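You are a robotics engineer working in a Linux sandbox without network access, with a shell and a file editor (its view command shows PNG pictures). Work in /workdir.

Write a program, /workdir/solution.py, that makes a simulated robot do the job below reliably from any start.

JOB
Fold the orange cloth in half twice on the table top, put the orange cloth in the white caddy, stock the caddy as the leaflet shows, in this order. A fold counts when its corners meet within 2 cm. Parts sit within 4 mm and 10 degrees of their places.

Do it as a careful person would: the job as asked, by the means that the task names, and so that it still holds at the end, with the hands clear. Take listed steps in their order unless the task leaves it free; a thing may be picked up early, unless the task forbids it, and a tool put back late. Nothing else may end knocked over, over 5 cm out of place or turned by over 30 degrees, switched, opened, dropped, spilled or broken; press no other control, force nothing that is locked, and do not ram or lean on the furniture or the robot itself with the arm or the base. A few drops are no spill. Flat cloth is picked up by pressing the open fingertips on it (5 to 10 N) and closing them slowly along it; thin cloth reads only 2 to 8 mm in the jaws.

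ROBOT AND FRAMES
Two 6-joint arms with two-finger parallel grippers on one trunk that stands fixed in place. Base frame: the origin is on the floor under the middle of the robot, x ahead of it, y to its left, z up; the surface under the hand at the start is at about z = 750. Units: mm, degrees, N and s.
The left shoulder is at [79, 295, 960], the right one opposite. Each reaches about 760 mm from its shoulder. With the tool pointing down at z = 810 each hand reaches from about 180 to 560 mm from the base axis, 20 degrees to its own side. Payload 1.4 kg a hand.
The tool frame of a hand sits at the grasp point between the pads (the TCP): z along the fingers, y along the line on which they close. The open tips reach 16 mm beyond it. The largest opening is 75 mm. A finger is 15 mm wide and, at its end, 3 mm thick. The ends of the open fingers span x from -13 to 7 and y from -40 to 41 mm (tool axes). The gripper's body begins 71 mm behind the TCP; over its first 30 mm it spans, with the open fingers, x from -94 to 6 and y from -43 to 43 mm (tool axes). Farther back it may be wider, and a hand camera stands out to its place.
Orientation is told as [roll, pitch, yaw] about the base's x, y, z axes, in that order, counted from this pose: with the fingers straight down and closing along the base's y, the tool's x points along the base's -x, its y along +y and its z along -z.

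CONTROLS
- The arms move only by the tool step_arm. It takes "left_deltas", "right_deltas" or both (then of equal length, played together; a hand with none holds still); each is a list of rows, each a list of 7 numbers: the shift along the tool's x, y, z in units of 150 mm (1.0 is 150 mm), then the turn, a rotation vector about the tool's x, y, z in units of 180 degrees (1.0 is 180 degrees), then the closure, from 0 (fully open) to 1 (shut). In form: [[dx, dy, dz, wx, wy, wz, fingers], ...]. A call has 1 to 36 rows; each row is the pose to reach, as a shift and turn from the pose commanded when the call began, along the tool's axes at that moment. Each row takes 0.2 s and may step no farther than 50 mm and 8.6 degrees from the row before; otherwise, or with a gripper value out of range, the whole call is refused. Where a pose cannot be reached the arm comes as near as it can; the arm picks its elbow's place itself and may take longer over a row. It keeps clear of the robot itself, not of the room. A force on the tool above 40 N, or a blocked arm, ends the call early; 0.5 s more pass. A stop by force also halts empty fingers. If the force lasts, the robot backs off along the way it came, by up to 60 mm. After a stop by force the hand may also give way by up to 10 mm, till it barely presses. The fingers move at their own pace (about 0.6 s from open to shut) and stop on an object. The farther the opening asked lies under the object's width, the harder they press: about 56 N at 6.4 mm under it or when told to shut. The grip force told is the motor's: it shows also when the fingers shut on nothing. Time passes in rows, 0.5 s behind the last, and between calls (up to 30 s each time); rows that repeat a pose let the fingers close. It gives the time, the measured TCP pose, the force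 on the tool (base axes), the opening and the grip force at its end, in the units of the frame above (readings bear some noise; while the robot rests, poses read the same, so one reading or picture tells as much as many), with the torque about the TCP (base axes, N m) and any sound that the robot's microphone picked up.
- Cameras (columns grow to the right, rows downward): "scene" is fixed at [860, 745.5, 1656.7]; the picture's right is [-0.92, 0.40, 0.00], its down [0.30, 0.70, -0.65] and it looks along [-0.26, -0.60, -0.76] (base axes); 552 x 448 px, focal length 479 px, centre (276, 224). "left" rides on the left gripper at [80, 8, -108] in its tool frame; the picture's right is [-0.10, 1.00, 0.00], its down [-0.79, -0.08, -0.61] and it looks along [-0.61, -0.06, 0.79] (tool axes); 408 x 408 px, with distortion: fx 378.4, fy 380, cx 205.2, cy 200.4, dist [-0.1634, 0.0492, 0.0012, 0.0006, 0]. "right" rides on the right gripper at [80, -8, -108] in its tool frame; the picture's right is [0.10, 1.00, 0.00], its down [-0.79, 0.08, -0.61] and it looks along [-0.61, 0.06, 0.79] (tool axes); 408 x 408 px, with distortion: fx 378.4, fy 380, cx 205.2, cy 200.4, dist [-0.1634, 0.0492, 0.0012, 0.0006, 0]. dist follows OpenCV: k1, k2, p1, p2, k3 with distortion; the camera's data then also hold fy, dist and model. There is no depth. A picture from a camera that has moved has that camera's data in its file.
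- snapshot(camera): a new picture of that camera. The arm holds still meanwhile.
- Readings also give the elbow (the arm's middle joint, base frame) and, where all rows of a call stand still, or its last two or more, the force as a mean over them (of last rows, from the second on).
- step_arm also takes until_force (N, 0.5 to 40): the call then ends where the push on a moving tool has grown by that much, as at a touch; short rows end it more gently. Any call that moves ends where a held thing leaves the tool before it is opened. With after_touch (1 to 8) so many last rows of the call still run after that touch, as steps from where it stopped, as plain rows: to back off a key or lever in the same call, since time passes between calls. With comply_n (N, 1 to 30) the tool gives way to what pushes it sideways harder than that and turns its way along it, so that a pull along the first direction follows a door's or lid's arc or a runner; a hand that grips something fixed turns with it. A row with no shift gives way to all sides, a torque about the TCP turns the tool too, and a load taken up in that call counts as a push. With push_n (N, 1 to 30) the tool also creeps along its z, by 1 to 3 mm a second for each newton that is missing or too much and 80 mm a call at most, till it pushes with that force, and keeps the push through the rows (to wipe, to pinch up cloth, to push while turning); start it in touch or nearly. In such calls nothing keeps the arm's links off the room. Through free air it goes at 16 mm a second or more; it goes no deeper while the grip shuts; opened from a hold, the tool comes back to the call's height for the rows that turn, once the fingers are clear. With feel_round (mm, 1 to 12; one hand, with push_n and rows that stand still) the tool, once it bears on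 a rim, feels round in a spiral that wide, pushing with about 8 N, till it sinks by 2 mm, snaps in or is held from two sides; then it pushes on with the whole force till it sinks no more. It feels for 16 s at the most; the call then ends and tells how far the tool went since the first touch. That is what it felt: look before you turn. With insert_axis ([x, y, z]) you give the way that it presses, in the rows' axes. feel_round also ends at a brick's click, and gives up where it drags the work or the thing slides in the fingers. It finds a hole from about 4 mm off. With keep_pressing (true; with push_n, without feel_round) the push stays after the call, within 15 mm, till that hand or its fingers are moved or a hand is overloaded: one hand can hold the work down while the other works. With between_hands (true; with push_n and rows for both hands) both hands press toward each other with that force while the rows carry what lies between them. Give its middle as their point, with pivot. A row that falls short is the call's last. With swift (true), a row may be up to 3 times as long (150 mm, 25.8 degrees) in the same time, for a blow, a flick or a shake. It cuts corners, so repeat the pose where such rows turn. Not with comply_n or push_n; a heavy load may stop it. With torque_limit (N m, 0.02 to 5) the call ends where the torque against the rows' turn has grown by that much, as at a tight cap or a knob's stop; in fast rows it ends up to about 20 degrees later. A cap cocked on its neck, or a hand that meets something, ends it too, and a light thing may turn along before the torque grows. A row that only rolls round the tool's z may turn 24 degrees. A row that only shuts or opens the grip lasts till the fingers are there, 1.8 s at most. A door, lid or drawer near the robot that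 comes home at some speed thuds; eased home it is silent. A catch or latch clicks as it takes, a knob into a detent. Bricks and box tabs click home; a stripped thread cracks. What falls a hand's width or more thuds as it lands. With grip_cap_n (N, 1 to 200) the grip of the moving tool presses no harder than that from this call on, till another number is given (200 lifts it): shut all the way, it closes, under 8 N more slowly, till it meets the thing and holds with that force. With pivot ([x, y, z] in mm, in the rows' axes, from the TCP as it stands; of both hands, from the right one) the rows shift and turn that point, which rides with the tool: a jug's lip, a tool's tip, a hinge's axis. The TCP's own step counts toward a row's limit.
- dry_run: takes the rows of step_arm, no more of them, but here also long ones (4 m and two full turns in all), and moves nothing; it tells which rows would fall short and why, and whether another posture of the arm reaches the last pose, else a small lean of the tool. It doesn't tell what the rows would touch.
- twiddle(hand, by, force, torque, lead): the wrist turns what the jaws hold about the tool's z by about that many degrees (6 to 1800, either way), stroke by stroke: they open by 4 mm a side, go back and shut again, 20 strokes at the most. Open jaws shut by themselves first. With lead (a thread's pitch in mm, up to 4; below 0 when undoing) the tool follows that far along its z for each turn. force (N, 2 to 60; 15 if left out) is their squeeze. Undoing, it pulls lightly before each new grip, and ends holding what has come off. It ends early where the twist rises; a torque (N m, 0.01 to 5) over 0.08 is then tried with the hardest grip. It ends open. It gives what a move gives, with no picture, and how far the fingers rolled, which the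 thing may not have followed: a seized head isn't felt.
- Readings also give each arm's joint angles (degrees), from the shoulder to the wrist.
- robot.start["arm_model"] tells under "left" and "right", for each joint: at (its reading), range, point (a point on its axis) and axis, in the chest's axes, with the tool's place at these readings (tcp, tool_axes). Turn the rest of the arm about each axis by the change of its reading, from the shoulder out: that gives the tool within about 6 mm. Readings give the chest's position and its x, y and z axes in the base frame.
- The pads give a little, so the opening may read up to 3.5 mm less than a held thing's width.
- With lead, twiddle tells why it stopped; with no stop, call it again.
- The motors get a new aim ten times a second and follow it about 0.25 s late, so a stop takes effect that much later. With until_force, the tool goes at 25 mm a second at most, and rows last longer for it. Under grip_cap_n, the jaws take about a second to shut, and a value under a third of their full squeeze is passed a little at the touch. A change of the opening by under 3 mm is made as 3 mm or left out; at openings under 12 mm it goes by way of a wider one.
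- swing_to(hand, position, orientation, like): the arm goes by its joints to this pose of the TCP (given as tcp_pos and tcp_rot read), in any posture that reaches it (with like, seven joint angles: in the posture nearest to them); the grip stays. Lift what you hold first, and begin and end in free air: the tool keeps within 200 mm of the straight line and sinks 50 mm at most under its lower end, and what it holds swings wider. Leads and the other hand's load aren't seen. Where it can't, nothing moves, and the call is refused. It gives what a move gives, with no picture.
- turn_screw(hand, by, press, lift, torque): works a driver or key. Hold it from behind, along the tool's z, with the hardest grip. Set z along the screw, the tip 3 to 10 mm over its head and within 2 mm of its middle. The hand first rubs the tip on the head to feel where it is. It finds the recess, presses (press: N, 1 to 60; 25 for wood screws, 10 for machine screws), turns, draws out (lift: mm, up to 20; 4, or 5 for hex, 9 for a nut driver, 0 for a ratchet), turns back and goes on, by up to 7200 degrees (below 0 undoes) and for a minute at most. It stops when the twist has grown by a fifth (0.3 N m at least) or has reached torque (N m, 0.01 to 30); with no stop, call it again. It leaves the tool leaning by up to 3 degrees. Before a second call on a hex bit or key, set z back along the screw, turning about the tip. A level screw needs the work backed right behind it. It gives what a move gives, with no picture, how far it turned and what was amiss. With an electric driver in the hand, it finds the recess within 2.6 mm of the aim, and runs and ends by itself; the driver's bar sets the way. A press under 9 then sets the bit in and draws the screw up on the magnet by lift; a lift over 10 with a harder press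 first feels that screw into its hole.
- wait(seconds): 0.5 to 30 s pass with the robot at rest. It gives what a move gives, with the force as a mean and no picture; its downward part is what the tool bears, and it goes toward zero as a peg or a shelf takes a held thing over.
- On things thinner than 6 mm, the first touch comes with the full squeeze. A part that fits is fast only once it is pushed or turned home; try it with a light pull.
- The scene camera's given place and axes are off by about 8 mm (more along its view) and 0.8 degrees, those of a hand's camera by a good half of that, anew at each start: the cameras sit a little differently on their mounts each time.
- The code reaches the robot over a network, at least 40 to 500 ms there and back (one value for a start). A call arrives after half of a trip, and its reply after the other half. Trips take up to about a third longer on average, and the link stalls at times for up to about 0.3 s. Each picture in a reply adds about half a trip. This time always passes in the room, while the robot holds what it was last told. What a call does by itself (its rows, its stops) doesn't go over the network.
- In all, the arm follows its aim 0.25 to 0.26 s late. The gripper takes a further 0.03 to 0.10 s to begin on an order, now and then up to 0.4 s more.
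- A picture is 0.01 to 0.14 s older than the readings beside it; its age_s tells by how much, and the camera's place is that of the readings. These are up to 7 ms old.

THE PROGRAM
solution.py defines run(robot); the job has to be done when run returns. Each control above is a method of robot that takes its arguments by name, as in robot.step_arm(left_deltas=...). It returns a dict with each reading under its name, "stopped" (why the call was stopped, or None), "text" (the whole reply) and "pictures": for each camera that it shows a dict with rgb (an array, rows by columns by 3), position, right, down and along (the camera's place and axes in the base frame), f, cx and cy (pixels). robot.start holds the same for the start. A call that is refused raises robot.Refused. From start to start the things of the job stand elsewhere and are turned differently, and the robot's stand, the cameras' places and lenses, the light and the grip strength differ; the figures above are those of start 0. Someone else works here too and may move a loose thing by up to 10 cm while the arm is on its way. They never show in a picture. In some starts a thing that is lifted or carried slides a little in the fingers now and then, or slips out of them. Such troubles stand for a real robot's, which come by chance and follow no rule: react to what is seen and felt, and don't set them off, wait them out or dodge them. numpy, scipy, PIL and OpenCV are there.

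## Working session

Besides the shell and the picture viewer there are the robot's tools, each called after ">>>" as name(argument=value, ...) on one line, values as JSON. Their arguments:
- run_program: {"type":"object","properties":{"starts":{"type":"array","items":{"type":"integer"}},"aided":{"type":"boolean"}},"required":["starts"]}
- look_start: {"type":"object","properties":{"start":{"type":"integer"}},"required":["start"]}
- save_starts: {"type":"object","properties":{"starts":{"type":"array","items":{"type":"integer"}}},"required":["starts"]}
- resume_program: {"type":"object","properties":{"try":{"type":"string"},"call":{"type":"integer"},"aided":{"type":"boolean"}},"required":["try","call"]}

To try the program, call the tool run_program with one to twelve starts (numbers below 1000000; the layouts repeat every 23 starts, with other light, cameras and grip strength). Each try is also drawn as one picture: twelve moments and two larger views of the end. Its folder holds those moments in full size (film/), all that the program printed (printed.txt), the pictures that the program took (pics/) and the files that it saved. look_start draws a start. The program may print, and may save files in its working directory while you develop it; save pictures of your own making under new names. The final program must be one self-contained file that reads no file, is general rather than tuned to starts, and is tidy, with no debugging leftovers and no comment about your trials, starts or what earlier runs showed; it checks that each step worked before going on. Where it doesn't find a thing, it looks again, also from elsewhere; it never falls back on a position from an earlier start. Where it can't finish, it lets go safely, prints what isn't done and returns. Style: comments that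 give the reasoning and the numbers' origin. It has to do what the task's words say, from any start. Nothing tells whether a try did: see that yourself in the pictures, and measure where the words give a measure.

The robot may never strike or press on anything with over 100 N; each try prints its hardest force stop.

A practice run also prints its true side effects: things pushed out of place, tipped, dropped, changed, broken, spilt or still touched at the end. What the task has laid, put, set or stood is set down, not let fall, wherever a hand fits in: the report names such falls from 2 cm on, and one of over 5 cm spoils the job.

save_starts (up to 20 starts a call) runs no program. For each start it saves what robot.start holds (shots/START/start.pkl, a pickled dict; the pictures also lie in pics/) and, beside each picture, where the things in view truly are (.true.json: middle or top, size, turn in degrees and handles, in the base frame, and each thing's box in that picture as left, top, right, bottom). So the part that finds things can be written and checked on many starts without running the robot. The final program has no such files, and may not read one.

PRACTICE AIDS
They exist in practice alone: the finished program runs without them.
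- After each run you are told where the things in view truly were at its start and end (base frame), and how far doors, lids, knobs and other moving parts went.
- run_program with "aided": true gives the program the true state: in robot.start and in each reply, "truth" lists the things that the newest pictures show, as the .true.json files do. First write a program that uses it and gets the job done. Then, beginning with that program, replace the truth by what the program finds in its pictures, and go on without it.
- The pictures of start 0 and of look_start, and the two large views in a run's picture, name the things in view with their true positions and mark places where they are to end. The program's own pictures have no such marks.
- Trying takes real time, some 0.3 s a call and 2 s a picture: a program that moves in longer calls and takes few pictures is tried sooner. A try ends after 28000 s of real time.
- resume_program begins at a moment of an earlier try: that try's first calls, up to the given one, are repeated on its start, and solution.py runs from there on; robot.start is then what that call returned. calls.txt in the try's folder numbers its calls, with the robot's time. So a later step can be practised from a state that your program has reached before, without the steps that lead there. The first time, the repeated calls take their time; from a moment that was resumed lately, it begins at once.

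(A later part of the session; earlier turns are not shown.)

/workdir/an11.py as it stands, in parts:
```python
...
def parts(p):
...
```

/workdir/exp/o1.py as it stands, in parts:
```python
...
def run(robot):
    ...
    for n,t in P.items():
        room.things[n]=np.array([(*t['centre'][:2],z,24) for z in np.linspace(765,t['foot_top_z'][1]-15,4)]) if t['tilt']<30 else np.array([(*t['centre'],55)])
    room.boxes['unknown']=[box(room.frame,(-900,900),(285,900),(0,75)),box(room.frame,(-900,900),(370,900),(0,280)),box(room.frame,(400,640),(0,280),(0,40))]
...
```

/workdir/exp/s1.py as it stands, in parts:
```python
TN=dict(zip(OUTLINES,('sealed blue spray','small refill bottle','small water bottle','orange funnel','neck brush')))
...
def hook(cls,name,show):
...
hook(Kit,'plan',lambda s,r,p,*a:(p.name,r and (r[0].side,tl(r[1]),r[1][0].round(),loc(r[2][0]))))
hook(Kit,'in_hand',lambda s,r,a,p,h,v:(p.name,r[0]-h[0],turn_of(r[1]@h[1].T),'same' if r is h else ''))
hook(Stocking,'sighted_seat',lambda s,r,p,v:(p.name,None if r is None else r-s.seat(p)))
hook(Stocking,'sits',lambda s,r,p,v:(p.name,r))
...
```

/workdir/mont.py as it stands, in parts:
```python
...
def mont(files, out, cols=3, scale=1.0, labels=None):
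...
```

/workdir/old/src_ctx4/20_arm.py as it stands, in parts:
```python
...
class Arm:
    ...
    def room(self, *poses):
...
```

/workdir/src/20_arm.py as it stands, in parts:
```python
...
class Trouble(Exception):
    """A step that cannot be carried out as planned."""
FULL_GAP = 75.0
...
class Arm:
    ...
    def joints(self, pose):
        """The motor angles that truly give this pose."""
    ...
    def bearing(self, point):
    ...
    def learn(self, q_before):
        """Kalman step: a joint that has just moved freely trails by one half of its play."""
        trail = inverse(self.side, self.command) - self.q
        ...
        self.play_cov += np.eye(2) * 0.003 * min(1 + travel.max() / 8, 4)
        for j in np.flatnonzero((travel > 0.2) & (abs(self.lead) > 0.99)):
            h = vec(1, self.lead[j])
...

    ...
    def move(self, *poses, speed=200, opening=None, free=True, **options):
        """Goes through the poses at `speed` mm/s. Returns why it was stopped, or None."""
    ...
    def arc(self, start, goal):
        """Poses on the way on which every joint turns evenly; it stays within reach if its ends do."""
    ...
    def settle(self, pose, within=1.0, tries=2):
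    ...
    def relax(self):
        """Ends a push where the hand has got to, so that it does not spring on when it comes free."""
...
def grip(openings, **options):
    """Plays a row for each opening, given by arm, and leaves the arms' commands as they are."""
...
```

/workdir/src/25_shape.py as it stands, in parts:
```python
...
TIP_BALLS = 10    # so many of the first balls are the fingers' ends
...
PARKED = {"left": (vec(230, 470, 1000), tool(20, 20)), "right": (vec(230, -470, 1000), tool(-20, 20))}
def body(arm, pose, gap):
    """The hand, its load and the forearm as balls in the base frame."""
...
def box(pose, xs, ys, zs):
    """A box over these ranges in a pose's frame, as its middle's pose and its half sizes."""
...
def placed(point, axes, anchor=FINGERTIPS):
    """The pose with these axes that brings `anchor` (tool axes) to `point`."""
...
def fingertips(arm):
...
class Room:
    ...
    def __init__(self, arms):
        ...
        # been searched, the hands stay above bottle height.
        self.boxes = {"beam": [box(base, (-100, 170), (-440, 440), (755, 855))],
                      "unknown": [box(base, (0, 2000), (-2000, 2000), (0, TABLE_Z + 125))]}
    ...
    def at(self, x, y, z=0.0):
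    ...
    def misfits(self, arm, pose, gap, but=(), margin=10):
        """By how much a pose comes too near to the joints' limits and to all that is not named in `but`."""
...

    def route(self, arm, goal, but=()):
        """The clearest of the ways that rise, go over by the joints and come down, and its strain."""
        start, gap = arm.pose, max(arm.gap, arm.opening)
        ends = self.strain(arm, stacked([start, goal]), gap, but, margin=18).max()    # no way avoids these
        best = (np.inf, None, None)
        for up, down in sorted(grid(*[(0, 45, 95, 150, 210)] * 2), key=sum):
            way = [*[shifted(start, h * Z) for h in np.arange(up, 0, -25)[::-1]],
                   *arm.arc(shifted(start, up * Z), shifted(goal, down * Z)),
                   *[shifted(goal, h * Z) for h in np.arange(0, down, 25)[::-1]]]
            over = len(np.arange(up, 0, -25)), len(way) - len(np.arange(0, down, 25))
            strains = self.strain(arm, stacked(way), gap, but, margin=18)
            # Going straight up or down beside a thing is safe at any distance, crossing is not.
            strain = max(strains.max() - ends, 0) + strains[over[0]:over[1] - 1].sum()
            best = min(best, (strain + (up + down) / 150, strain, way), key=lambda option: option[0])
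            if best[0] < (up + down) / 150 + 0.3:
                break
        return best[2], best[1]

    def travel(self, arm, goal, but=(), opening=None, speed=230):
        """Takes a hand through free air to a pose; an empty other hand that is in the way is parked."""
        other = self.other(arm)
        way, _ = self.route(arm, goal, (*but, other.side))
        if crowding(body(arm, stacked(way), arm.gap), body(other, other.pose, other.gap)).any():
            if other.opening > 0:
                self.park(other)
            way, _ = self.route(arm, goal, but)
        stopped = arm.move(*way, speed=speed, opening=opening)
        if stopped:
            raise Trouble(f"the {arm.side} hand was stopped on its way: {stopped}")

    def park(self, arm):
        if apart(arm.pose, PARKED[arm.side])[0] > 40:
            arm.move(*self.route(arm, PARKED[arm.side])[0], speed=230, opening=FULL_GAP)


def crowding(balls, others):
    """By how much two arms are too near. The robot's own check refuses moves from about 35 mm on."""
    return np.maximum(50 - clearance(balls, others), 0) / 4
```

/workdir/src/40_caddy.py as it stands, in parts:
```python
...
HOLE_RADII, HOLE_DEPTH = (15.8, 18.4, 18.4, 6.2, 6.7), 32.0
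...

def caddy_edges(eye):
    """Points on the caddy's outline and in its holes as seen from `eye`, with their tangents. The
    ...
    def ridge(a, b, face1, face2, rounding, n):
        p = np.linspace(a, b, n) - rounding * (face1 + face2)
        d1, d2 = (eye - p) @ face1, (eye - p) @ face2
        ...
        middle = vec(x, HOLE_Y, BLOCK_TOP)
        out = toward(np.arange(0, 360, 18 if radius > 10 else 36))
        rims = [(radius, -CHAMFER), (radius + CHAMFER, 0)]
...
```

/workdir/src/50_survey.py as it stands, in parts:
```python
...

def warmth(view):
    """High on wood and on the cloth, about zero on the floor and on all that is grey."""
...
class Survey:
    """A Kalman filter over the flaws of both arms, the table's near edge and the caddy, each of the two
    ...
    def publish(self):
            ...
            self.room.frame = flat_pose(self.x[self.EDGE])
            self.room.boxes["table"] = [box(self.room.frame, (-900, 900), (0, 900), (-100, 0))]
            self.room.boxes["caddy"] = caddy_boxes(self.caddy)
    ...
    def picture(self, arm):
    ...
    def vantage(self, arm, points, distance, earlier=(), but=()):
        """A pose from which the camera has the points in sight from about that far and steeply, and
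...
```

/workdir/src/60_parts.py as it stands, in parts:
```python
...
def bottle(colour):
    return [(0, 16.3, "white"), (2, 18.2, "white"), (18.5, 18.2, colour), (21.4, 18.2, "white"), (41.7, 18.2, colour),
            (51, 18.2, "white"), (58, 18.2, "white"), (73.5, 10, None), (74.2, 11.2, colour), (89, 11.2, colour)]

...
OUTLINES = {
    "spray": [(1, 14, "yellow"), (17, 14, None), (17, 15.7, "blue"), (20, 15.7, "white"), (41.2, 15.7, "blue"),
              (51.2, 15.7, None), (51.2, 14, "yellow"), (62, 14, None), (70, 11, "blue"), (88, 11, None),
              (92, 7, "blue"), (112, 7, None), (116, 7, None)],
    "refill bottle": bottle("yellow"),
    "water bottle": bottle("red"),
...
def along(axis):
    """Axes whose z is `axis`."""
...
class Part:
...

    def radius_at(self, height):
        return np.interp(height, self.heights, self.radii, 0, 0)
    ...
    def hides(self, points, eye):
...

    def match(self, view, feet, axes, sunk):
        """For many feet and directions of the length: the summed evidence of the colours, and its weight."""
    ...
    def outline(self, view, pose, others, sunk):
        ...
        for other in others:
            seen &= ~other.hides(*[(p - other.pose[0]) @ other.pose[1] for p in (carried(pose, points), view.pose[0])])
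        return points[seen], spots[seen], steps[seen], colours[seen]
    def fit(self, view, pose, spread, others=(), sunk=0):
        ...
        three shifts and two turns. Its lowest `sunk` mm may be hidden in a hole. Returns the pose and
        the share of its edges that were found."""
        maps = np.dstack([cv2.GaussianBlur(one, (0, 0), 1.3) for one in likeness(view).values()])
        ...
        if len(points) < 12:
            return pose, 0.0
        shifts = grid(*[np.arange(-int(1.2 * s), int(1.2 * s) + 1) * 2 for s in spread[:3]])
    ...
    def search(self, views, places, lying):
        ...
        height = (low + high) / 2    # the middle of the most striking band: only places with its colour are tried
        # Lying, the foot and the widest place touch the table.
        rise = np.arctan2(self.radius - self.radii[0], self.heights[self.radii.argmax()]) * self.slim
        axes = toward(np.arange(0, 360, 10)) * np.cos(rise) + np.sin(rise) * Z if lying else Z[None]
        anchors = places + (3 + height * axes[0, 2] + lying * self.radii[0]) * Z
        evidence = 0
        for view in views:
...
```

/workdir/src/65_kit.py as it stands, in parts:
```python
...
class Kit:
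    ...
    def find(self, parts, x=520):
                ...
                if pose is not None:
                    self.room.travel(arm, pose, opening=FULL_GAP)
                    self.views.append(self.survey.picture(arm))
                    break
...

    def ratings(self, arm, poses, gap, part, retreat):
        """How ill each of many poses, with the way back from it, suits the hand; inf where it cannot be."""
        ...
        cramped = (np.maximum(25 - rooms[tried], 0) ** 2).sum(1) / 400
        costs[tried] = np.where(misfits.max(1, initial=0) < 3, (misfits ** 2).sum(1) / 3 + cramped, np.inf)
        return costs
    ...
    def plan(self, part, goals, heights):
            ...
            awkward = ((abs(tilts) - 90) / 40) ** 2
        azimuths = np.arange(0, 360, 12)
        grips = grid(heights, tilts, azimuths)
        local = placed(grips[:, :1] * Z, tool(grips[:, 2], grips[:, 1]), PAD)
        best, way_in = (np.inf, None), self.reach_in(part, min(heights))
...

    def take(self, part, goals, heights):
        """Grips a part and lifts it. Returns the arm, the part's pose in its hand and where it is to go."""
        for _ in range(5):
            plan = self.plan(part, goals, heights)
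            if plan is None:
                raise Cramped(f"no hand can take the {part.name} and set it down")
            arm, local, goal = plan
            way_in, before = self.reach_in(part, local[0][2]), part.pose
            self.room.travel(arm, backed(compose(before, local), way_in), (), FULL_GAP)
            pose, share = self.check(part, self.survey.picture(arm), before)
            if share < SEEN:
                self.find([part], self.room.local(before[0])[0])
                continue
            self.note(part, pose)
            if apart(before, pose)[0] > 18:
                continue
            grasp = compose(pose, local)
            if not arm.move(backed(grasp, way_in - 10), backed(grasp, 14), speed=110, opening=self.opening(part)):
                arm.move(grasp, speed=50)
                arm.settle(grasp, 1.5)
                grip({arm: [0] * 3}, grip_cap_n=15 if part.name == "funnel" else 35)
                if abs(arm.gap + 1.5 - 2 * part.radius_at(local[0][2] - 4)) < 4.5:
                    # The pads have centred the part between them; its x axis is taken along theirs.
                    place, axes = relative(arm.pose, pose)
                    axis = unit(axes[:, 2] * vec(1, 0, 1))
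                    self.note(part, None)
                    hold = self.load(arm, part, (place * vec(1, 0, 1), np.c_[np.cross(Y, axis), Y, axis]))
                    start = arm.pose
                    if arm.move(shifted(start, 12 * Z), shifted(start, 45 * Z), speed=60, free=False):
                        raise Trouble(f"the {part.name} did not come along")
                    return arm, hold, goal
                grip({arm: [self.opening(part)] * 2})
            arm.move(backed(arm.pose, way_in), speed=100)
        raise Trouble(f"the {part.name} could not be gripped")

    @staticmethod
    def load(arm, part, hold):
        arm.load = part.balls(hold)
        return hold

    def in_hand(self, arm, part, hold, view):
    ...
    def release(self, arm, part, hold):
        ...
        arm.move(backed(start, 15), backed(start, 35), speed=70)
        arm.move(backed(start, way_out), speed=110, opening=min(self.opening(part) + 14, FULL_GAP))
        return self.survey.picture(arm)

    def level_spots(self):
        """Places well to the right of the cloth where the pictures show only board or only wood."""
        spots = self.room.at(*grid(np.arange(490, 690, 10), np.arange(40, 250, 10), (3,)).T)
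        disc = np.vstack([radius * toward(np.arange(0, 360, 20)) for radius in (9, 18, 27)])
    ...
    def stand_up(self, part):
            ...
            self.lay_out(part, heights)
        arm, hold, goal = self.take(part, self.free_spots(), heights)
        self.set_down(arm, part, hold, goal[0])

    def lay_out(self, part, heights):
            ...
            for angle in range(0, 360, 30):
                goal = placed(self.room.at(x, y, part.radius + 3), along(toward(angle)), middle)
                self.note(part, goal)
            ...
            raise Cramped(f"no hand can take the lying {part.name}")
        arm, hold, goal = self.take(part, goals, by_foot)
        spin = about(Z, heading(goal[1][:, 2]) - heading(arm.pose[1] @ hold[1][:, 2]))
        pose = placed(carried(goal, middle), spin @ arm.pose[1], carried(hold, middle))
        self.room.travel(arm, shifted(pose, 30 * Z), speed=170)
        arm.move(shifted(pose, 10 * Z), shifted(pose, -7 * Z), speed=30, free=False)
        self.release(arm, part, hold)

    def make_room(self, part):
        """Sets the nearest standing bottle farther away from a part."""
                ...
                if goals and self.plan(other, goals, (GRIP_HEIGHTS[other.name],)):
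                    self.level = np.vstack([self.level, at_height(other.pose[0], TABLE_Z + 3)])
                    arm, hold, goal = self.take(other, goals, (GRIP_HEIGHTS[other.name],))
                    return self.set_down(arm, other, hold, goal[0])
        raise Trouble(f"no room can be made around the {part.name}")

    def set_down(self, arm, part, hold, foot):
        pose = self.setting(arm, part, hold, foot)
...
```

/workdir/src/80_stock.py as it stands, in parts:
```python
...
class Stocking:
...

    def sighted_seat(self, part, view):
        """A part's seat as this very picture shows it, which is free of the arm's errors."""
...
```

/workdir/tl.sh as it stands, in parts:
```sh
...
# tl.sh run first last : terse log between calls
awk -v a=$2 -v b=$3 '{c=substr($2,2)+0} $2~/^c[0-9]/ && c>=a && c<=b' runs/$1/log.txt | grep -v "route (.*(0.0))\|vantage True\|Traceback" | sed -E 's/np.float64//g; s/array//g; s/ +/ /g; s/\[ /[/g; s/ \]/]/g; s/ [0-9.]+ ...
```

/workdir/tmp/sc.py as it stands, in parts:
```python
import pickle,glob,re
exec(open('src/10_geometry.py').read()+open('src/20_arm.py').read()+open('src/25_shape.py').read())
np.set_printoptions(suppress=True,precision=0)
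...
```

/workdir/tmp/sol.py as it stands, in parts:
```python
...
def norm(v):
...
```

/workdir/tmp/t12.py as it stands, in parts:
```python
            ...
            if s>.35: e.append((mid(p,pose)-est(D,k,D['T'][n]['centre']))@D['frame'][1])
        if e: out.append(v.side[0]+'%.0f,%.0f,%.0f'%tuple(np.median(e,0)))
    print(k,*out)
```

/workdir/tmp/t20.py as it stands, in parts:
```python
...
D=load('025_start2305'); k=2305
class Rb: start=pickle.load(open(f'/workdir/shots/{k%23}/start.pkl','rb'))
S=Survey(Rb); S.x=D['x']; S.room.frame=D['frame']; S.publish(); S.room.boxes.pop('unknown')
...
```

View /workdir/tmp/a.png

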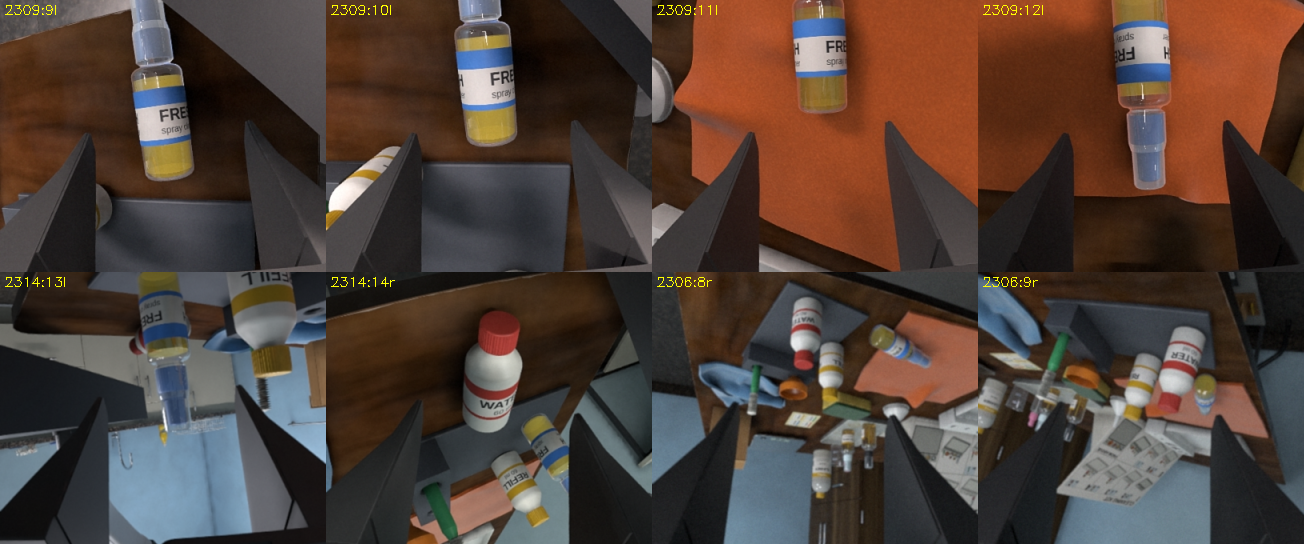

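```bash
cd /workdir && python - <<'EOF'
def edit(p,*pairs):
    s=open(p).read()
    for a,b in pairs:
        assert a in s,(p,a[:60]); s=s.replace(a,b)
    open(p,'w').write(s)
def between(p,a,b,new):
    s=open(p).read(); i=s.index(a); j=s.index(b,i) if b else len(s); open(p,'w').write(s[:i]+new+s[j:])
open('tmp/ed.py','w').write('''def edit(p,*pairs):
    p='/workdir/'+p; s=open(p).read()
    for a,b in pairs:
        assert a in s,(p,a[:60]); s=s.replace(a,b)
    open(p,'w').write(s)
def between(p,a,b,new):
    p='/workdir/'+p; s=open(p).read(); i=s.index(a); j=s.index(b,i) if b else len(s); open(p,'w').write(s[:i]+new+s[j:])
''')
edit('src/20_arm.py',
 ('''        """Kalman step: a joint that has just moved freely trails by one half of its play."""''',
  '''        """Kalman step: a joint that has just moved freely trails by one half of its play. One that
        sticks although it trails by more shows that the play is wider."""'''),
 ('''        for j in np.flatnonzero((travel > 0.2) & (abs(self.lead) > 0.99)):''',
  '''        stuck = self.lead * (trail - self.play[:, 0]) > self.play[:, 1] + 0.2
        for j in np.flatnonzero(((travel > 0.2) | stuck) & (abs(self.lead) > 0.99)):'''))
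edit('src/25_shape.py',("(-100, 170), (-440, 440), (755, 855)","(-100, 167), (-440, 440), (755, 852)"))
between('src/25_shape.py','    def route(self','def crowding','''    def route(self, arm, goal, but=()):
        """The clearest of the ways that rise, go over by the joints and come down, and its strain."""
        start, gap = arm.pose, max(arm.gap, arm.opening)
        ends = self.strain(arm, stacked([start, goal]), gap, but, margin=18).max()    # no way avoids these

        def rise(pose, height, back):
            way = Z - back * pose[1][:, 2] * vec(1, 1, 0) - back * toward(arm.bearing(pose[0]))
            return [shifted(pose, h * way) for h in np.linspace(0, height, int(height / 25) + 1)]

        best = (np.inf, None, None)
        for up, down, back in sorted(grid(*[(0, 45, 95, 150, 210)] * 2, (0, 0.35)), key=lambda row: row @ (1, 1, 900)):
            detour = (up + down + 900 * back) / 150
            if best[0] < detour + 0.3:
                break
            first, last = rise(start, up, back), rise(goal, down, back)[::-1]
            way = [*first[1:], *arm.arc(first[-1], last[0]), *last[1:]]
            strains = self.strain(arm, stacked(way), gap, but, margin=18)
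            # Going straight up or down beside a thing is safe at any distance, crossing is not.
            strain = max(strains.max() - ends, 0) + strains[len(first) - 1:-len(last)].sum()
            strain += 1000 * (joint_room(arm.joints(stacked(way))).min() < -3)
            best = min(best, (strain + detour, strain, way), key=lambda option: option[0])
        return best[2], best[1]

    def travel(self, arm, goal, but=(), opening=None, speed=230, ask=True):
        """Takes a hand through free air to a pose; an empty other hand that is in the way is parked."""
        other = self.other(arm)
        way, strain = self.route(arm, goal, (*but, other.side))
        if crowding(body(arm, stacked(way), arm.gap), body(other, other.pose, other.gap)).any():
            if ask and not len(other.load):
                self.park(other, ask=False)
            way, strain = self.route(arm, goal, but)
        if strain > 300:
            raise Trouble(f"the {arm.side} hand has no clear way")
        stopped = arm.move(*way, speed=speed, opening=opening)
        if stopped:
            raise Trouble(f"the {arm.side} hand was stopped on its way: {stopped}")

    def park(self, arm, ask=True):
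        if apart(arm.pose, PARKED[arm.side])[0] > 40:
            self.travel(arm, PARKED[arm.side], ask=ask)


''')
edit('src/50_survey.py',("(-900, 900), (0, 900), (-100, 0)","(-600, TABLE_END), (0, 900), (-100, 0)"),
 ("def warmth(view):",'TABLE_END = 715.0    # mm from the caddy\'s middle to the table\'s right end\n\n\ndef warmth(view):'),
 ("        self.room.travel(arm, pose, opening=FULL_GAP)\n        return self.picture(arm)","        self.room.travel(arm, pose, opening=None if len(arm.load) else FULL_GAP)\n        return self.picture(arm)"))
edit('src/60_parts.py',
 ('[(1, 14, "yellow"), (17, 14, None), (17, 15.7, "blue"), (20, 15.7, "white"), (41.2, 15.7, "blue"),\n              (51.2, 15.7, None), (51.2, 14, "yellow"), (62, 14, None),',
  '[(1, 13.3, "yellow"), (17, 13.3, None), (17, 15.5, "blue"), (20, 15.5, "white"), (41.2, 15.5, "blue"),\n              (51.2, 15.5, None), (51.2, 13.3, "yellow"), (62, 13.3, None),'),
 ("(2, 18.2, ","(2, 18, "),("(18.5, 18.2,","(18.5, 18,"),("(21.4, 18.2,","(21.4, 18,"),("(41.7, 18.2,","(41.7, 18,"),("(51, 18.2,","(51, 18,"),("(58, 18.2,","(58, 18,"),
 ('''    def match(self''','''    def covers(self, points, eye, pose=None):
        """The same in the base frame."""
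        place, axes = pose or self.pose
        return self.hides((points - place) @ axes, (eye - place) @ axes)

    def match(self'''),
 ("~other.hides(*[(p - other.pose[0]) @ other.pose[1] for p in (carried(pose, points), view.pose[0])])","~other.covers(carried(pose, points), view.pose[0])"),
 ("        the share of its edges that were found.\"\"\"","        the share of its edges that were found, which is -1 if the picture cannot show them.\"\"\""),
 ("return pose, 0.0","return pose, -1.0"),
 ('''        # Lying, the foot and the widest place touch the table.
        rise = np.arctan2(self.radius - self.radii[0], self.heights[self.radii.argmax()]) * self.slim
        axes = toward(np.arange(0, 360, 10)) * np.cos(rise) + np.sin(rise) * Z if lying else Z[None]
        anchors = places + (3 + height * axes[0, 2] + lying * self.radii[0]) * Z
''','''        foot, frames = self.resting(np.zeros(3), toward(np.arange(0, 360, 10)) if lying else Z[None])
        axes = frames[..., 2]
        anchors = at_height(places.T, 0).T if False else places + (foot[2] - TABLE_Z + height * axes[0, 2]) * Z
'''.replace("at_height(places.T, 0).T if False else ","")),
 ('''    def radius_at(self''','''    def resting(self, place, axis):
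        """The pose, standing or lying, in which the part rests at a place with its length about along
        `axis`. It may be on the table or 6 mm higher, on the board or the cloth: the middle is taken."""
        if axis[..., 2].max() > 0.7:
            return at_height(place, TABLE_Z + 2), along(Z + 0 * axis)
        # Lying, a slim part's foot and its widest place touch the table.
        low = self.radii[0] if self.slim else self.radius
        rise = np.arctan2(self.radius - low, self.heights[self.radii.argmax()])
        return at_height(place, TABLE_Z + 2 + low), along(toward(heading(axis)) * np.cos(rise) + np.sin(rise) * Z)

    def radius_at(self'''))

between('src/65_kit.py','SEEN = ','    def ratings(self','''SEEN = 0.27    # a part that is there shows 0.35 to 0.9 of its edges, a wrong guess under 0.25
# Tool axes: the place on the pads where a part's axis is to lie. A lying part is taken nearer to the
# fingertips, which then stay off the table.
PAD, PAD_END = vec(-3, 0, 0), vec(0, 0, 8)
# Heights at which a part is gripped: on its straight flank, with the fingertips just above a hole's rim.
GRIP_HEIGHTS = {"spray": 58, "refill bottle": 57, "water bottle": 57, "funnel": 62, "brush": 62}
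SEARCHED = 285    # mm from the table's edge: the strip in which the things of the job stand
NO_LOAD = np.zeros((0, 4))


class Cramped(Trouble):
    """No hand has the room to take a part."""


def backed(pose, distance):
    return pose[0] - distance * pose[1][..., 2], pose[1]


def stands(pose):
    return pose[1][2, 2] > 0.9


class Kit:
    """Finds the five parts, and carries them."""

    def __init__(self, survey):
        self.survey, self.room, self.arms = survey, survey.room, list(survey.arms.values())
        self.parts = [Part(name) for name in OUTLINES]
        self.views, self.level, self.seated = [], None, []
        self.arm = self.part = self.hold = None    # who carries what, and its pose in the hand

    def note(self, part, pose):
        part.pose = pose
        self.room.things.pop(part.name, None)
        if pose is not None:
            self.room.things[part.name] = part.balls()

    def others(self, part):
        return [other for other in self.parts if other is not part and other.pose is not None]

    def balls(self):
        return np.vstack([NO_LOAD, *[part.balls() for part in self.others(None)]])

    def check(self, part, view, pose, slack=10):
        """The pose near a guess at which a part rests, and the share of its edges that the picture shows.
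        One picture tells the distance poorly, so the height is held to that of a resting part."""
        pose = part.resting(pose[0], pose[1][:, 2])
        spread = (slack, slack, 0.8, 0.5, 0.5) if stands(pose) else (slack, 0.8, slack, 0.8, 12)
        pose, share = part.fit(view, pose, spread, self.others(part), (HOLE_DEPTH + 1) * (stands(pose) and part.slim))
        return part.resting(pose[0], pose[1][:, 2]), share

    def recognise(self, part, views):
        """A part's pose if two of the pictures agree on it, else None."""
        places = self.room.at(*grid(np.arange(-250, TABLE_END, 4), np.arange(-8, SEARCHED + 30, 4)).T)
        places = places[np.any([view.shows(view.project(places + 40 * Z)) for view in views], 0)]
        best = (SEEN, None)
        for lying in (False, True):
            guess = part.search(views, places, lying)
            fits = sorted((self.check(part, view, guess, 5) for view in views), key=lambda fit: -fit[1])[:2]
            shares = [share for _, share in fits if share >= 0] or [0]
            if np.mean(shares) > best[0]:
                agreed = len(shares) == 2 and shares[1] > 0.7 * SEEN
                best = np.mean(shares), blend(fits[0][0], fits[1][0], 0.5) if agreed else None
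                if best[0] > 0.6:
                    break
        return best[1]

    def find(self, parts, x=520):
        """Looks along the table, first around x, until these parts are found."""
        for part in parts:
            self.note(part, None)
        # An unknown part may stand anywhere.
        self.room.boxes["unknown"] = [box(self.room.frame, (-600, TABLE_END), (0, 900), (0, 125))]
        self.views = []
        for middle in np.minimum(x + vec(0, 0, 0, -150, -150, 100, 100, -350, -350, -550, -550), TABLE_END - 110):
            area = self.room.at(*grid((middle - 125, middle + 125), (10, 250), (40,)).T)
            for arm in sorted(self.arms, key=lambda arm: norm(area.mean(0) - TURRET[arm.side])):
                pose = self.survey.vantage(arm, area, 380, self.views[-2:])
                if pose is not None:
                    self.room.travel(arm, pose, ("unknown",) * bool(fingertips(arm)[2] < TABLE_Z + 125), FULL_GAP)
                    self.views.append(self.survey.picture(arm))
                    break
            for part in parts:
                if part.pose is None and len(self.views) >= 2:
                    self.note(part, self.recognise(part, self.views[-4:]))
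            if all(part.pose is not None for part in parts):
                break
        del self.room.boxes["unknown"]
        if any(part.pose is None for part in parts):
            raise Trouble("not found: " + ", ".join(part.name for part in parts if part.pose is None))

    def begin(self):
        # Behind the strip stand other things: low ones first, then sprayers and a carton, and on the
        # left the leaflet.
        frame, brush = self.room.frame, self.parts[-1]
        self.room.boxes["behind"] = [box(frame, (190, TABLE_END), (SEARCHED, 900), (0, 75)),
                                     box(frame, (190, TABLE_END), (400, 900), (0, 135)),
                                     box(frame, (-600, 190), (370, 900), (0, 300))]
        self.find(self.parts)
        self.level = self.level_spots()
        if brush.upright:    # it stands near the right end of a block, which may be turned by 15 degrees
            self.room.boxes["holder"] = [box((at_height(brush.pose[0], TABLE_Z), frame[1]), (-96, 30), (-35, 35), (0, 38))]

''')
edit('src/65_kit.py',
 ("        costs[tried] = np.where(misfits.max(1, initial=0) < 3, (misfits ** 2).sum(1) / 3 + cramped, np.inf)",
  "        tips = body(arm, poses, gap)[:, :TIP_BALLS]\n        fits = (misfits.max(1, initial=0) < 2) & ((tips[..., 2] - tips[..., 3]).min(1, initial=np.inf) > TABLE_Z + 3)\n        costs[tried] = np.where(fits, (misfits ** 2).sum(1) / 3 + cramped, np.inf)"),
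 ("tool(grips[:, 2], grips[:, 1]), PAD)","tool(grips[:, 2], grips[:, 1]), PAD if part.upright else PAD_END)"),
 ("        azimuths = np.arange(0, 360, 12)\n        grips","        azimuths = np.arange(0, 360, 9)\n        grips"))
between('src/65_kit.py','    def take(self','    def level_spots(self','''    def take(self, part, goals, heights):
        """Grips a part and lifts it. Returns the one of the goals that it is to go to."""
        for _ in range(6):
            plan = self.plan(part, goals, heights)
            if plan is None:
                raise Cramped(f"no hand can take the {part.name} and set it down")
            arm, local, goal = plan
            way_in, before = self.reach_in(part, local[0][2]), part.pose
            self.room.travel(arm, backed(compose(before, local), way_in), (), FULL_GAP)
            pose, share = self.check(part, self.survey.picture(arm), before)
            if share < SEEN:
                self.find([part], self.room.local(before[0])[0])
                continue
            self.note(part, pose)
            if apart(before, pose)[0] > 15:
                continue
            grasp = compose(pose, local)
            if not arm.move(backed(grasp, way_in - 10), backed(grasp, 18), speed=110, opening=self.opening(part)):
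                arm.move(grasp, speed=50)
                arm.settle(grasp, 2.5, 1)
                grip({arm: [0] * 3}, grip_cap_n=15 if part.name == "funnel" else 40)
                if abs(arm.gap + 1.5 - 2 * part.radius) < 3:
                    # The pads have centred the part between them; its x axis is taken along theirs.
                    place, axes = relative(arm.pose, pose)
                    axis, start = unit(axes[:, 2] * vec(1, 0, 1)), arm.pose
                    if not arm.move(shifted(start, 12 * Z), shifted(start, 45 * Z), speed=60, free=False):
                        self.note(part, None)
                        self.arm, self.part = arm, part
                        self.holding((place * vec(1, 0, 1), np.c_[np.cross(Y, axis), Y, axis]))
                        return goal
                    arm.move(shifted(arm.pose, -6 * Z), speed=30, free=False)    # it slid out: let it stand again
                grip({arm: [self.opening(part)] * 2})
            arm.move(backed(arm.pose, way_in), speed=100)
        raise Trouble(f"the {part.name} could not be gripped")

    def holding(self, hold):
        self.hold = hold
        self.arm.load = NO_LOAD if hold is None else self.part.balls(hold)
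        if hold is None:
            self.arm = self.part = None

    @property
    def held(self):
        return compose(self.arm.pose, self.hold)

    def in_hand(self, view, felt=False):
        """Corrects the held part's pose by a picture. Returns whether the part was seen. Its depth in
        the grip is kept unless it has clearly slid; if that depth was `felt`, it is kept anyway."""
        part, arm = self.part, self.arm
        pose, share = part.fit(view, self.held, (8, 1.5, 0.8, 1, 6))
        if not felt:
            slid, slid_share = part.fit(view, pose, (4, 1.5, 10, 1, 4))
            if slid_share > share and norm(slid[0] - pose[0]) > 8:
                pose, share = slid, slid_share
        if share < SEEN:
            guesses = [compose(arm.pose, compose((np.zeros(3), about(Y, tilt)), compose(self.hold, (-slide * Z, np.eye(3)))))
                       for slide, tilt in grid((0, 20, 40), (0, 15, -15))]
            other, other_share = max((part.fit(view, guess, (8, 1.5, 10, 1, 8)) for guess in guesses), key=lambda fit: fit[1])
            if other_share > share + 0.15:
                pose, share = other, other_share
        if share > 0.6 * SEEN:
            self.holding(relative(arm.pose, pose))
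        return share > 0.6 * SEEN

    def setting(self, foot, like=None):
        """The hand's pose that stands the held part on `foot`, turned as it suits best or as in `like`."""
        arm, grasp = self.arm, relative(self.hold, (np.zeros(3), np.eye(3)))
        if like is not None:
            return compose((foot, about(Z, heading(like[1] @ self.hold[1][:, 1]) - 90)), grasp)
        poses = compose((foot, about(Z, np.arange(0, 360, 3.0))), grasp)
        arm.load = NO_LOAD
        but = (self.room.other(arm).side,)
        costs = sum(self.room.strain(arm, pose, self.opening(self.part) - 6, but)
                    for pose in (poses, backed(poses, 50), shifted(poses, 60 * Z))) / 3
        costs += (np.maximum(25 - joint_room(arm.joints(poses)), 0) ** 2).sum(1) / 400
        self.holding(self.hold)
        if costs.min() > 60:
            raise Trouble(f"the hand cannot set the {self.part.name} down as it holds it")
        return chosen(poses, costs.argmin())

    def release(self):
        """Opens the fingers where the part rests, draws back and takes a picture of it."""
        arm, part = self.arm, self.part
        arm.relax()
        pose, way_out = self.held, self.reach_in(part, norm(self.hold[0])) if stands(self.held) else 65
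        grip({arm: [arm.gap + 6, self.opening(part) - 6]})
        self.holding(None)
        self.note(part, part.resting(pose[0], pose[1][:, 2]))
        start = arm.pose
        arm.move(backed(start, 15), backed(start, 35), speed=70)
        arm.move(backed(start, way_out), speed=110, opening=min(self.opening(part) + 14, FULL_GAP))
        return self.survey.picture(arm)

''')
edit('src/65_kit.py',
 ("        pose, way_out = self.held, self.reach_in(part, norm(self.hold[0])) if stands(self.held) else 65\n","        pose, height = self.held, norm(self.hold[0])\n"),
 ("backed(start, way_out)","backed(start, self.reach_in(part, height))"),
 ("(490, 690, 10), np.arange(40, 250, 10), (3,)","(490, TABLE_END - 25, 10), np.arange(40, 250, 10), (2,)"),
 ("        arm, hold, goal = self.take(part, self.free_spots(), heights)\n        self.set_down(arm, part, hold, goal[0])","        self.set_down(self.take(part, self.free_spots(), heights)[0])"),
 ("part.radius + 3), along","part.radius + 2), along"),
 ('''        arm, hold, goal = self.take(part, goals, by_foot)
        spin = about(Z, heading(goal[1][:, 2]) - heading(arm.pose[1] @ hold[1][:, 2]))
        pose = placed(carried(goal, middle), spin @ arm.pose[1], carried(hold, middle))
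        self.room.travel(arm, shifted(pose, 30 * Z), speed=170)
        arm.move(shifted(pose, 10 * Z), shifted(pose, -7 * Z), speed=30, free=False)
        self.release(arm, part, hold)
''','''        goal = self.take(part, goals, by_foot)
        spin = about(Z, heading(goal[1][:, 2]) - heading(self.held[1][:, 2]))
        pose = placed(carried(goal, middle), spin @ self.arm.pose[1], carried(self.hold, middle))
        self.room.travel(self.arm, shifted(pose, 35 * Z), speed=170)
        self.arm.move(shifted(pose, 10 * Z), shifted(pose, -5 * Z), speed=30, free=False)
        pose, share = self.check(part, self.release(), part.pose)
        self.note(part, pose)
'''),
 ('''                    arm, hold, goal = self.take(other, goals, (GRIP_HEIGHTS[other.name],))
                    return self.set_down(arm, other, hold, goal[0])''','''                    return self.set_down(self.take(other, goals, (GRIP_HEIGHTS[other.name],))[0])'''),
 ("at_height(other.pose[0], TABLE_Z + 3)","other.pose[0]"))
between('src/65_kit.py','    def set_down(self',None,'''    def set_down(self, foot):
        """Stands the held part on a free place."""
        arm, part, pose = self.arm, self.part, self.setting(foot)
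        self.room.travel(arm, shifted(pose, 35 * Z), speed=170)
        arm.move(shifted(pose, 22 * Z), speed=60)
        self.in_hand(self.survey.picture(arm))
        pose = self.setting(foot, pose)
        arm.move(shifted(pose, 12 * Z), shifted(pose, -8 * Z), speed=25, free=False)    # feel for either level
        pose, share = self.check(part, self.release(), part.pose)
        self.note(part, pose if share > SEEN else None)
        if share < SEEN:
            raise Trouble(f"the {part.name} does not stand")

    def after_trouble(self):
        """Finds out whether a carried part is still in the hand, and empties a hand that has lost it."""
        arm = self.arm
        if arm is not None and (arm.gap < 5 or not self.in_hand(self.survey.picture(arm))):
            grip({arm: [self.opening(self.part)] * 2})
            self.holding(None)
''')
between('src/80_stock.py','    def sighted_seat(self',None,'''    def sight_seat(self, part, view, pose):
        """A part's seat as this very picture shows it, which is free of the arm's errors; or None. The
        part is at `pose`."""
        caddy, eye, seat = self.survey.caddy, view.pose[0], self.seat(part)
        points, tangents = caddy_edges((eye - caddy[0]) @ caddy[1], 3)
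        points, tangents = carried(caddy, points), tangents @ caddy[1].T
        useful = (norm(points - seat - HOLE_DEPTH * Z) < 60) & ~part.covers(points, eye, pose)
        for other in self.kit.others(part):
            useful &= ~other.covers(points, eye)
        spots, steps = view.across(points, tangents)
        useful &= view.shows(spots)
        points, steps = points[useful], steps[useful]
        if len(points) < 15:
            return None
        white, shifts = view.tone.min(2), grid(range(-12, 13), range(-12, 13), [0])
        (du, dv), tried = slopes(white, 2.0), view.project(points + shifts[:, None])
        score = np.clip(pick(du, tried) * steps[:, 0] + pick(dv, tried) * steps[:, 1], -0.1, 0.4).sum(1)
        shift, image = shifts[score.argmax()], cv2.GaussianBlur(white, (0, 0), 0.9)
        for reach in (4, 2.5):
            found, weight = view.edges(image, view.project(points + shift), steps, reach, lambda d: d / 0.5)
            shift, miss, _ = robust_fit(lambda x: ((view.project(points + x) - found) * steps).sum(1) * weight,
                                        shift, reach / 3, (np.zeros(3), vec(10, 10, 0.05)))
        good = (weight > 0.4) & (abs(miss) < 1.2)
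        return seat + shift if good.sum() > max(12, 0.35 * len(points)) else None

    def insert(self):
        """Sets the held part into its hole."""
        kit, arm, part = self.kit, self.kit.arm, self.kit.part
        for _ in range(2):
            pose = kit.setting(self.seat(part))
            self.room.travel(arm, shifted(pose, (HOLE_DEPTH + 35) * Z), speed=170)
            view = self.survey.picture(arm)
            kit.in_hand(view)
            foot = self.sight_seat(part, view, kit.held)
            if foot is not None:
                break
            self.locate(arm)
        else:
            raise Trouble(f"the hole for the {part.name} is not seen")
        arm.move(shifted(kit.setting(foot, pose), (HOLE_DEPTH + 10) * Z), speed=50)
        drift = np.zeros(3)    # where the soft arm has set the foot, from where it was aimed
        for attempt in range(8):
            if attempt:    # it stands on the rim, which tells how deep it is in the grip
                kit.holding(relative(arm.pose, (at_height(kit.held[0], foot[2] + HOLE_DEPTH - 1), kit.held[1])))
            view = self.survey.picture(arm)
            kit.in_hand(view, felt=attempt > 0)
            seen = self.sight_seat(part, view, kit.held)
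            foot = foot if seen is None else seen
            pose = kit.setting(foot - drift, pose)
            if attempt:
                arm.move(shifted(arm.pose, 10 * Z), shifted(pose, (HOLE_DEPTH + 13) * Z), speed=50)
            arm.move(shifted(pose, (HOLE_DEPTH + 4) * Z), shifted(pose, (HOLE_DEPTH - 15) * Z), speed=25, free=False)
            if (arm.pose[0] - pose[0])[2] < HOLE_DEPTH - 9:
                break
            drift += 0.5 * (at_height(kit.held[0] - foot, 0))
        else:
            arm.move(shifted(arm.pose, 30 * Z), speed=60)
            raise Trouble(f"the {part.name} does not enter its hole")
        # The hole leads now: go straight down from where it has put the hand, rocking if it jams.
        down = at_height(arm.pose[0], pose[0][2] - 6), pose[1]
        arm.move(down, speed=35, free=False)
        for depth in (4, 10):
            if (arm.pose[0] - pose[0])[2] > 4:
                arm.move(*[shifted(down, 4 * toward(a) - depth * Z) for a in range(0, 400, 60)], shifted(down, -depth * Z),
                         speed=30, free=False)

    def sits(self, part, view):
        """Whether a picture shows a part down in its hole; None if it cannot tell."""
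        seat = self.seat(part)
        foot = self.sight_seat(part, view, (seat, np.eye(3)))
        foot = seat if foot is None else foot
        pose, share = part.fit(view, (foot, np.eye(3)), (1.5, 1.5, 12, 2, 2), self.kit.others(part), HOLE_DEPTH + 1)
        return None if share < 0 else share > SEEN and norm(pose[0] - foot) < 9

    def stock(self, part):
        kit = self.kit
        if kit.part is None:
            if part.pose is None:
                kit.find([part], 420)
            if not part.upright and not part.slim:
                kit.stand_up(part)
            kit.take(part, [(self.seat(part), np.eye(3))], (GRIP_HEIGHTS[part.name],))
        self.insert()
        if not self.sits(part, kit.release()):
            kit.note(part, None)
            raise Trouble(f"the {part.name} does not sit in its hole")
        kit.seated.append(part)
        self.follow()
''')
edit('src/40_caddy.py',("def caddy_edges(eye):","def caddy_edges(eye, density=1):"),("np.linspace(a, b, n) - rounding","np.linspace(a, b, n * density) - rounding"),("18 if radius > 10 else 36))","(18 if radius > 10 else 36) / density))"))
edit('exp/s1.py',("hook(Kit,'in_hand',lambda s,r,a,p,h,v:(p.name,r[0]-h[0],turn_of(r[1]@h[1].T),'same' if r is h else ''))","hook(Kit,'in_hand',lambda s,r,v:(r,s.hold[0],round(heading(s.hold[1][::-2,2]),1),loc(s.held[0])))"),
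 ("hook(Stocking,'sighted_seat',lambda s,r,p,v:(p.name,None if r is None else r-s.seat(p)))","hook(Stocking,'sight_seat',lambda s,r,p,*a:(None if r is None else (r-s.seat(p),loc(r)),))"))
EOF
cat > tmp/t21.py <<'EOF'
from pp import *
import re
ims=[];lb=[];out=[]
for d in sorted(glob.glob('/workdir/runs/025_*')):
    D=load(d); k=int(d.split('start')[1])
    class Rb: start=pickle.load(open(f'/workdir/shots/{k%23}/start.pkl','rb'))
    S=Survey(Rb); S.room.frame=D['frame']; K=Kit(S)
    V=[e for e in D['pics'] if e['tag']=='begin' and e['t']>D['pics'][6]['t']]; S.x=V[0]['x']; S.publish(); r=[]
    for p in K.parts:
        for n in range(2,len(V)+1):
            K.note(p,K.recognise(p,[e['view'] for e in V[:n]][-4:]))
            if p.pose is not None: break
        T=[find(e['truth'],TN[p.name]) for e in V]; T=[t for t in T if t]
        r.append(f"{p.name[:3]}@{n}:"+('None' if p.pose is None else f"{'U' if p.upright else 'L'}{norm(mid(p,p.pose)-est(dict(x=S.x),k,T[0]['centre'])):.0f}"))
    St=Stocking(K); last=None; hs=[]
    for p in K.parts: K.note(p,None)
    for l in open(d+'/log.txt'):
        if ' PIC ' in l: last=int(l.split()[3])
        m=re.search('sighted_seat (spray|refill bottle|water bottle|funnel|brush)',l)
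        if m:
            e=D['pics'][last]; v=e['view']; v.pose=v.first; S.x=e['x']; S.publish(); i=list(OUTLINES).index(m[1]); p=K.parts[i]; K.seated=K.parts[:i]; St.follow()
            T=find(e['truth'],TN[p.name]); pose=(St.seat(p),np.eye(3))
            if v.gap<50 and T: pose,sh=p.fit(v,(at_height(e['tool'][0],T['foot_top_z'][0]),np.eye(3)),(10,10,1,3,3))
            f=St.sight_seat(p,v,pose); hs.append(p.name[0]+('-' if f is None else '%.0f,%.0f'%tuple((f-St.seat(p))[:2]))+('' if v.gap<50 else 'S'+str(St.sits(p,v))[0]))
            if f is None or np.random.rand()<.1:
                im=bgr(v); c=shifted(S.caddy,0 if f is None else f-St.seat(p)); dots(im,v.project(carried(c,caddy_edges((v.pose[0]-c[0])@c[1],3)[0])),(0,0,255) if f is None else (0,255,0)); ims.append(im[:300]); lb.append(f'{k}:{last}')
    print(k,*r,'|',*hs)
mont(ims[:12],'/workdir/tmp/a.png',4,.85,lb)
EOF
./mk.sh exp/s1.py; cd tmp; python t21.py
```

```text
2300 spr@2:U5 ref@2:U4 wat@2:U4 fun@2:U4 bru@2:U6 |
2304 spr@4:None ref@4:None wat@4:None fun@4:None bru@4:None | s-2,-3 s-2,-2 s-3,-2SF
2305 spr@2:U12 ref@2:L3 wat@2:U3 fun@2:U5 bru@2:None |
2306 spr@9:None ref@2:U4 wat@2:U4 fun@2:U5 bru@2:U4 |
2307 spr@3:L8 ref@2:U5 wat@2:U6 fun@3:U7 bru@2:U6 |
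2309 spr@2:L6 ref@2:U4 wat@2:U4 fun@2:U7 bru@2:U4 | s-2,0 s-2,1 s-3,1 s-2,1 s-2,0
2311 spr@2:L5 ref@2:U4 wat@2:U4 fun@2:U5 bru@2:None |
2313 spr@2:U6 ref@2:U4 wat@2:L6 fun@2:U5 bru@2:U4 | s1,-5 s2,-5 s1,-4 s1,-3ST
2314 spr@4:L2 ref@2:U4 wat@2:L2 fun@2:U5 bru@3:U6 | s-3,-2 s-3,-2 s-3,-2 s-2,-1 s-2,-2
2316 spr@2:U4 ref@2:L6 wat@2:U4 fun@2:U4 bru@3:U4 | s-3,-1 s-0,0 s-0,-0ST r-2,1 r0,-0 r-1,-1ST w-2,1 w-1,1 w-3,-1ST f0,1 f-3,3 f-0,0 f-4,1 f-4,2
2319 spr@3:U8 ref@2:U7 wat@2:U8 fun@2:U8 bru@2:U9 | s-9,1 s-9,1 s-9,2ST
2321 spr@2:U9 ref@2:L5 wat@2:U6 fun@2:U6 bru@2:U5 | s-0,-3 s-0,-3 s-1,-3ST r2,-4 r1,-3 r1,-3ST w-2,-4 w-3,-3 w-4,-3ST f-1,-3 f-1,-3 f-0,-3ST b-0,-4 b-1,-3 b-2,-3 b-2,-4 b-0,-0
```

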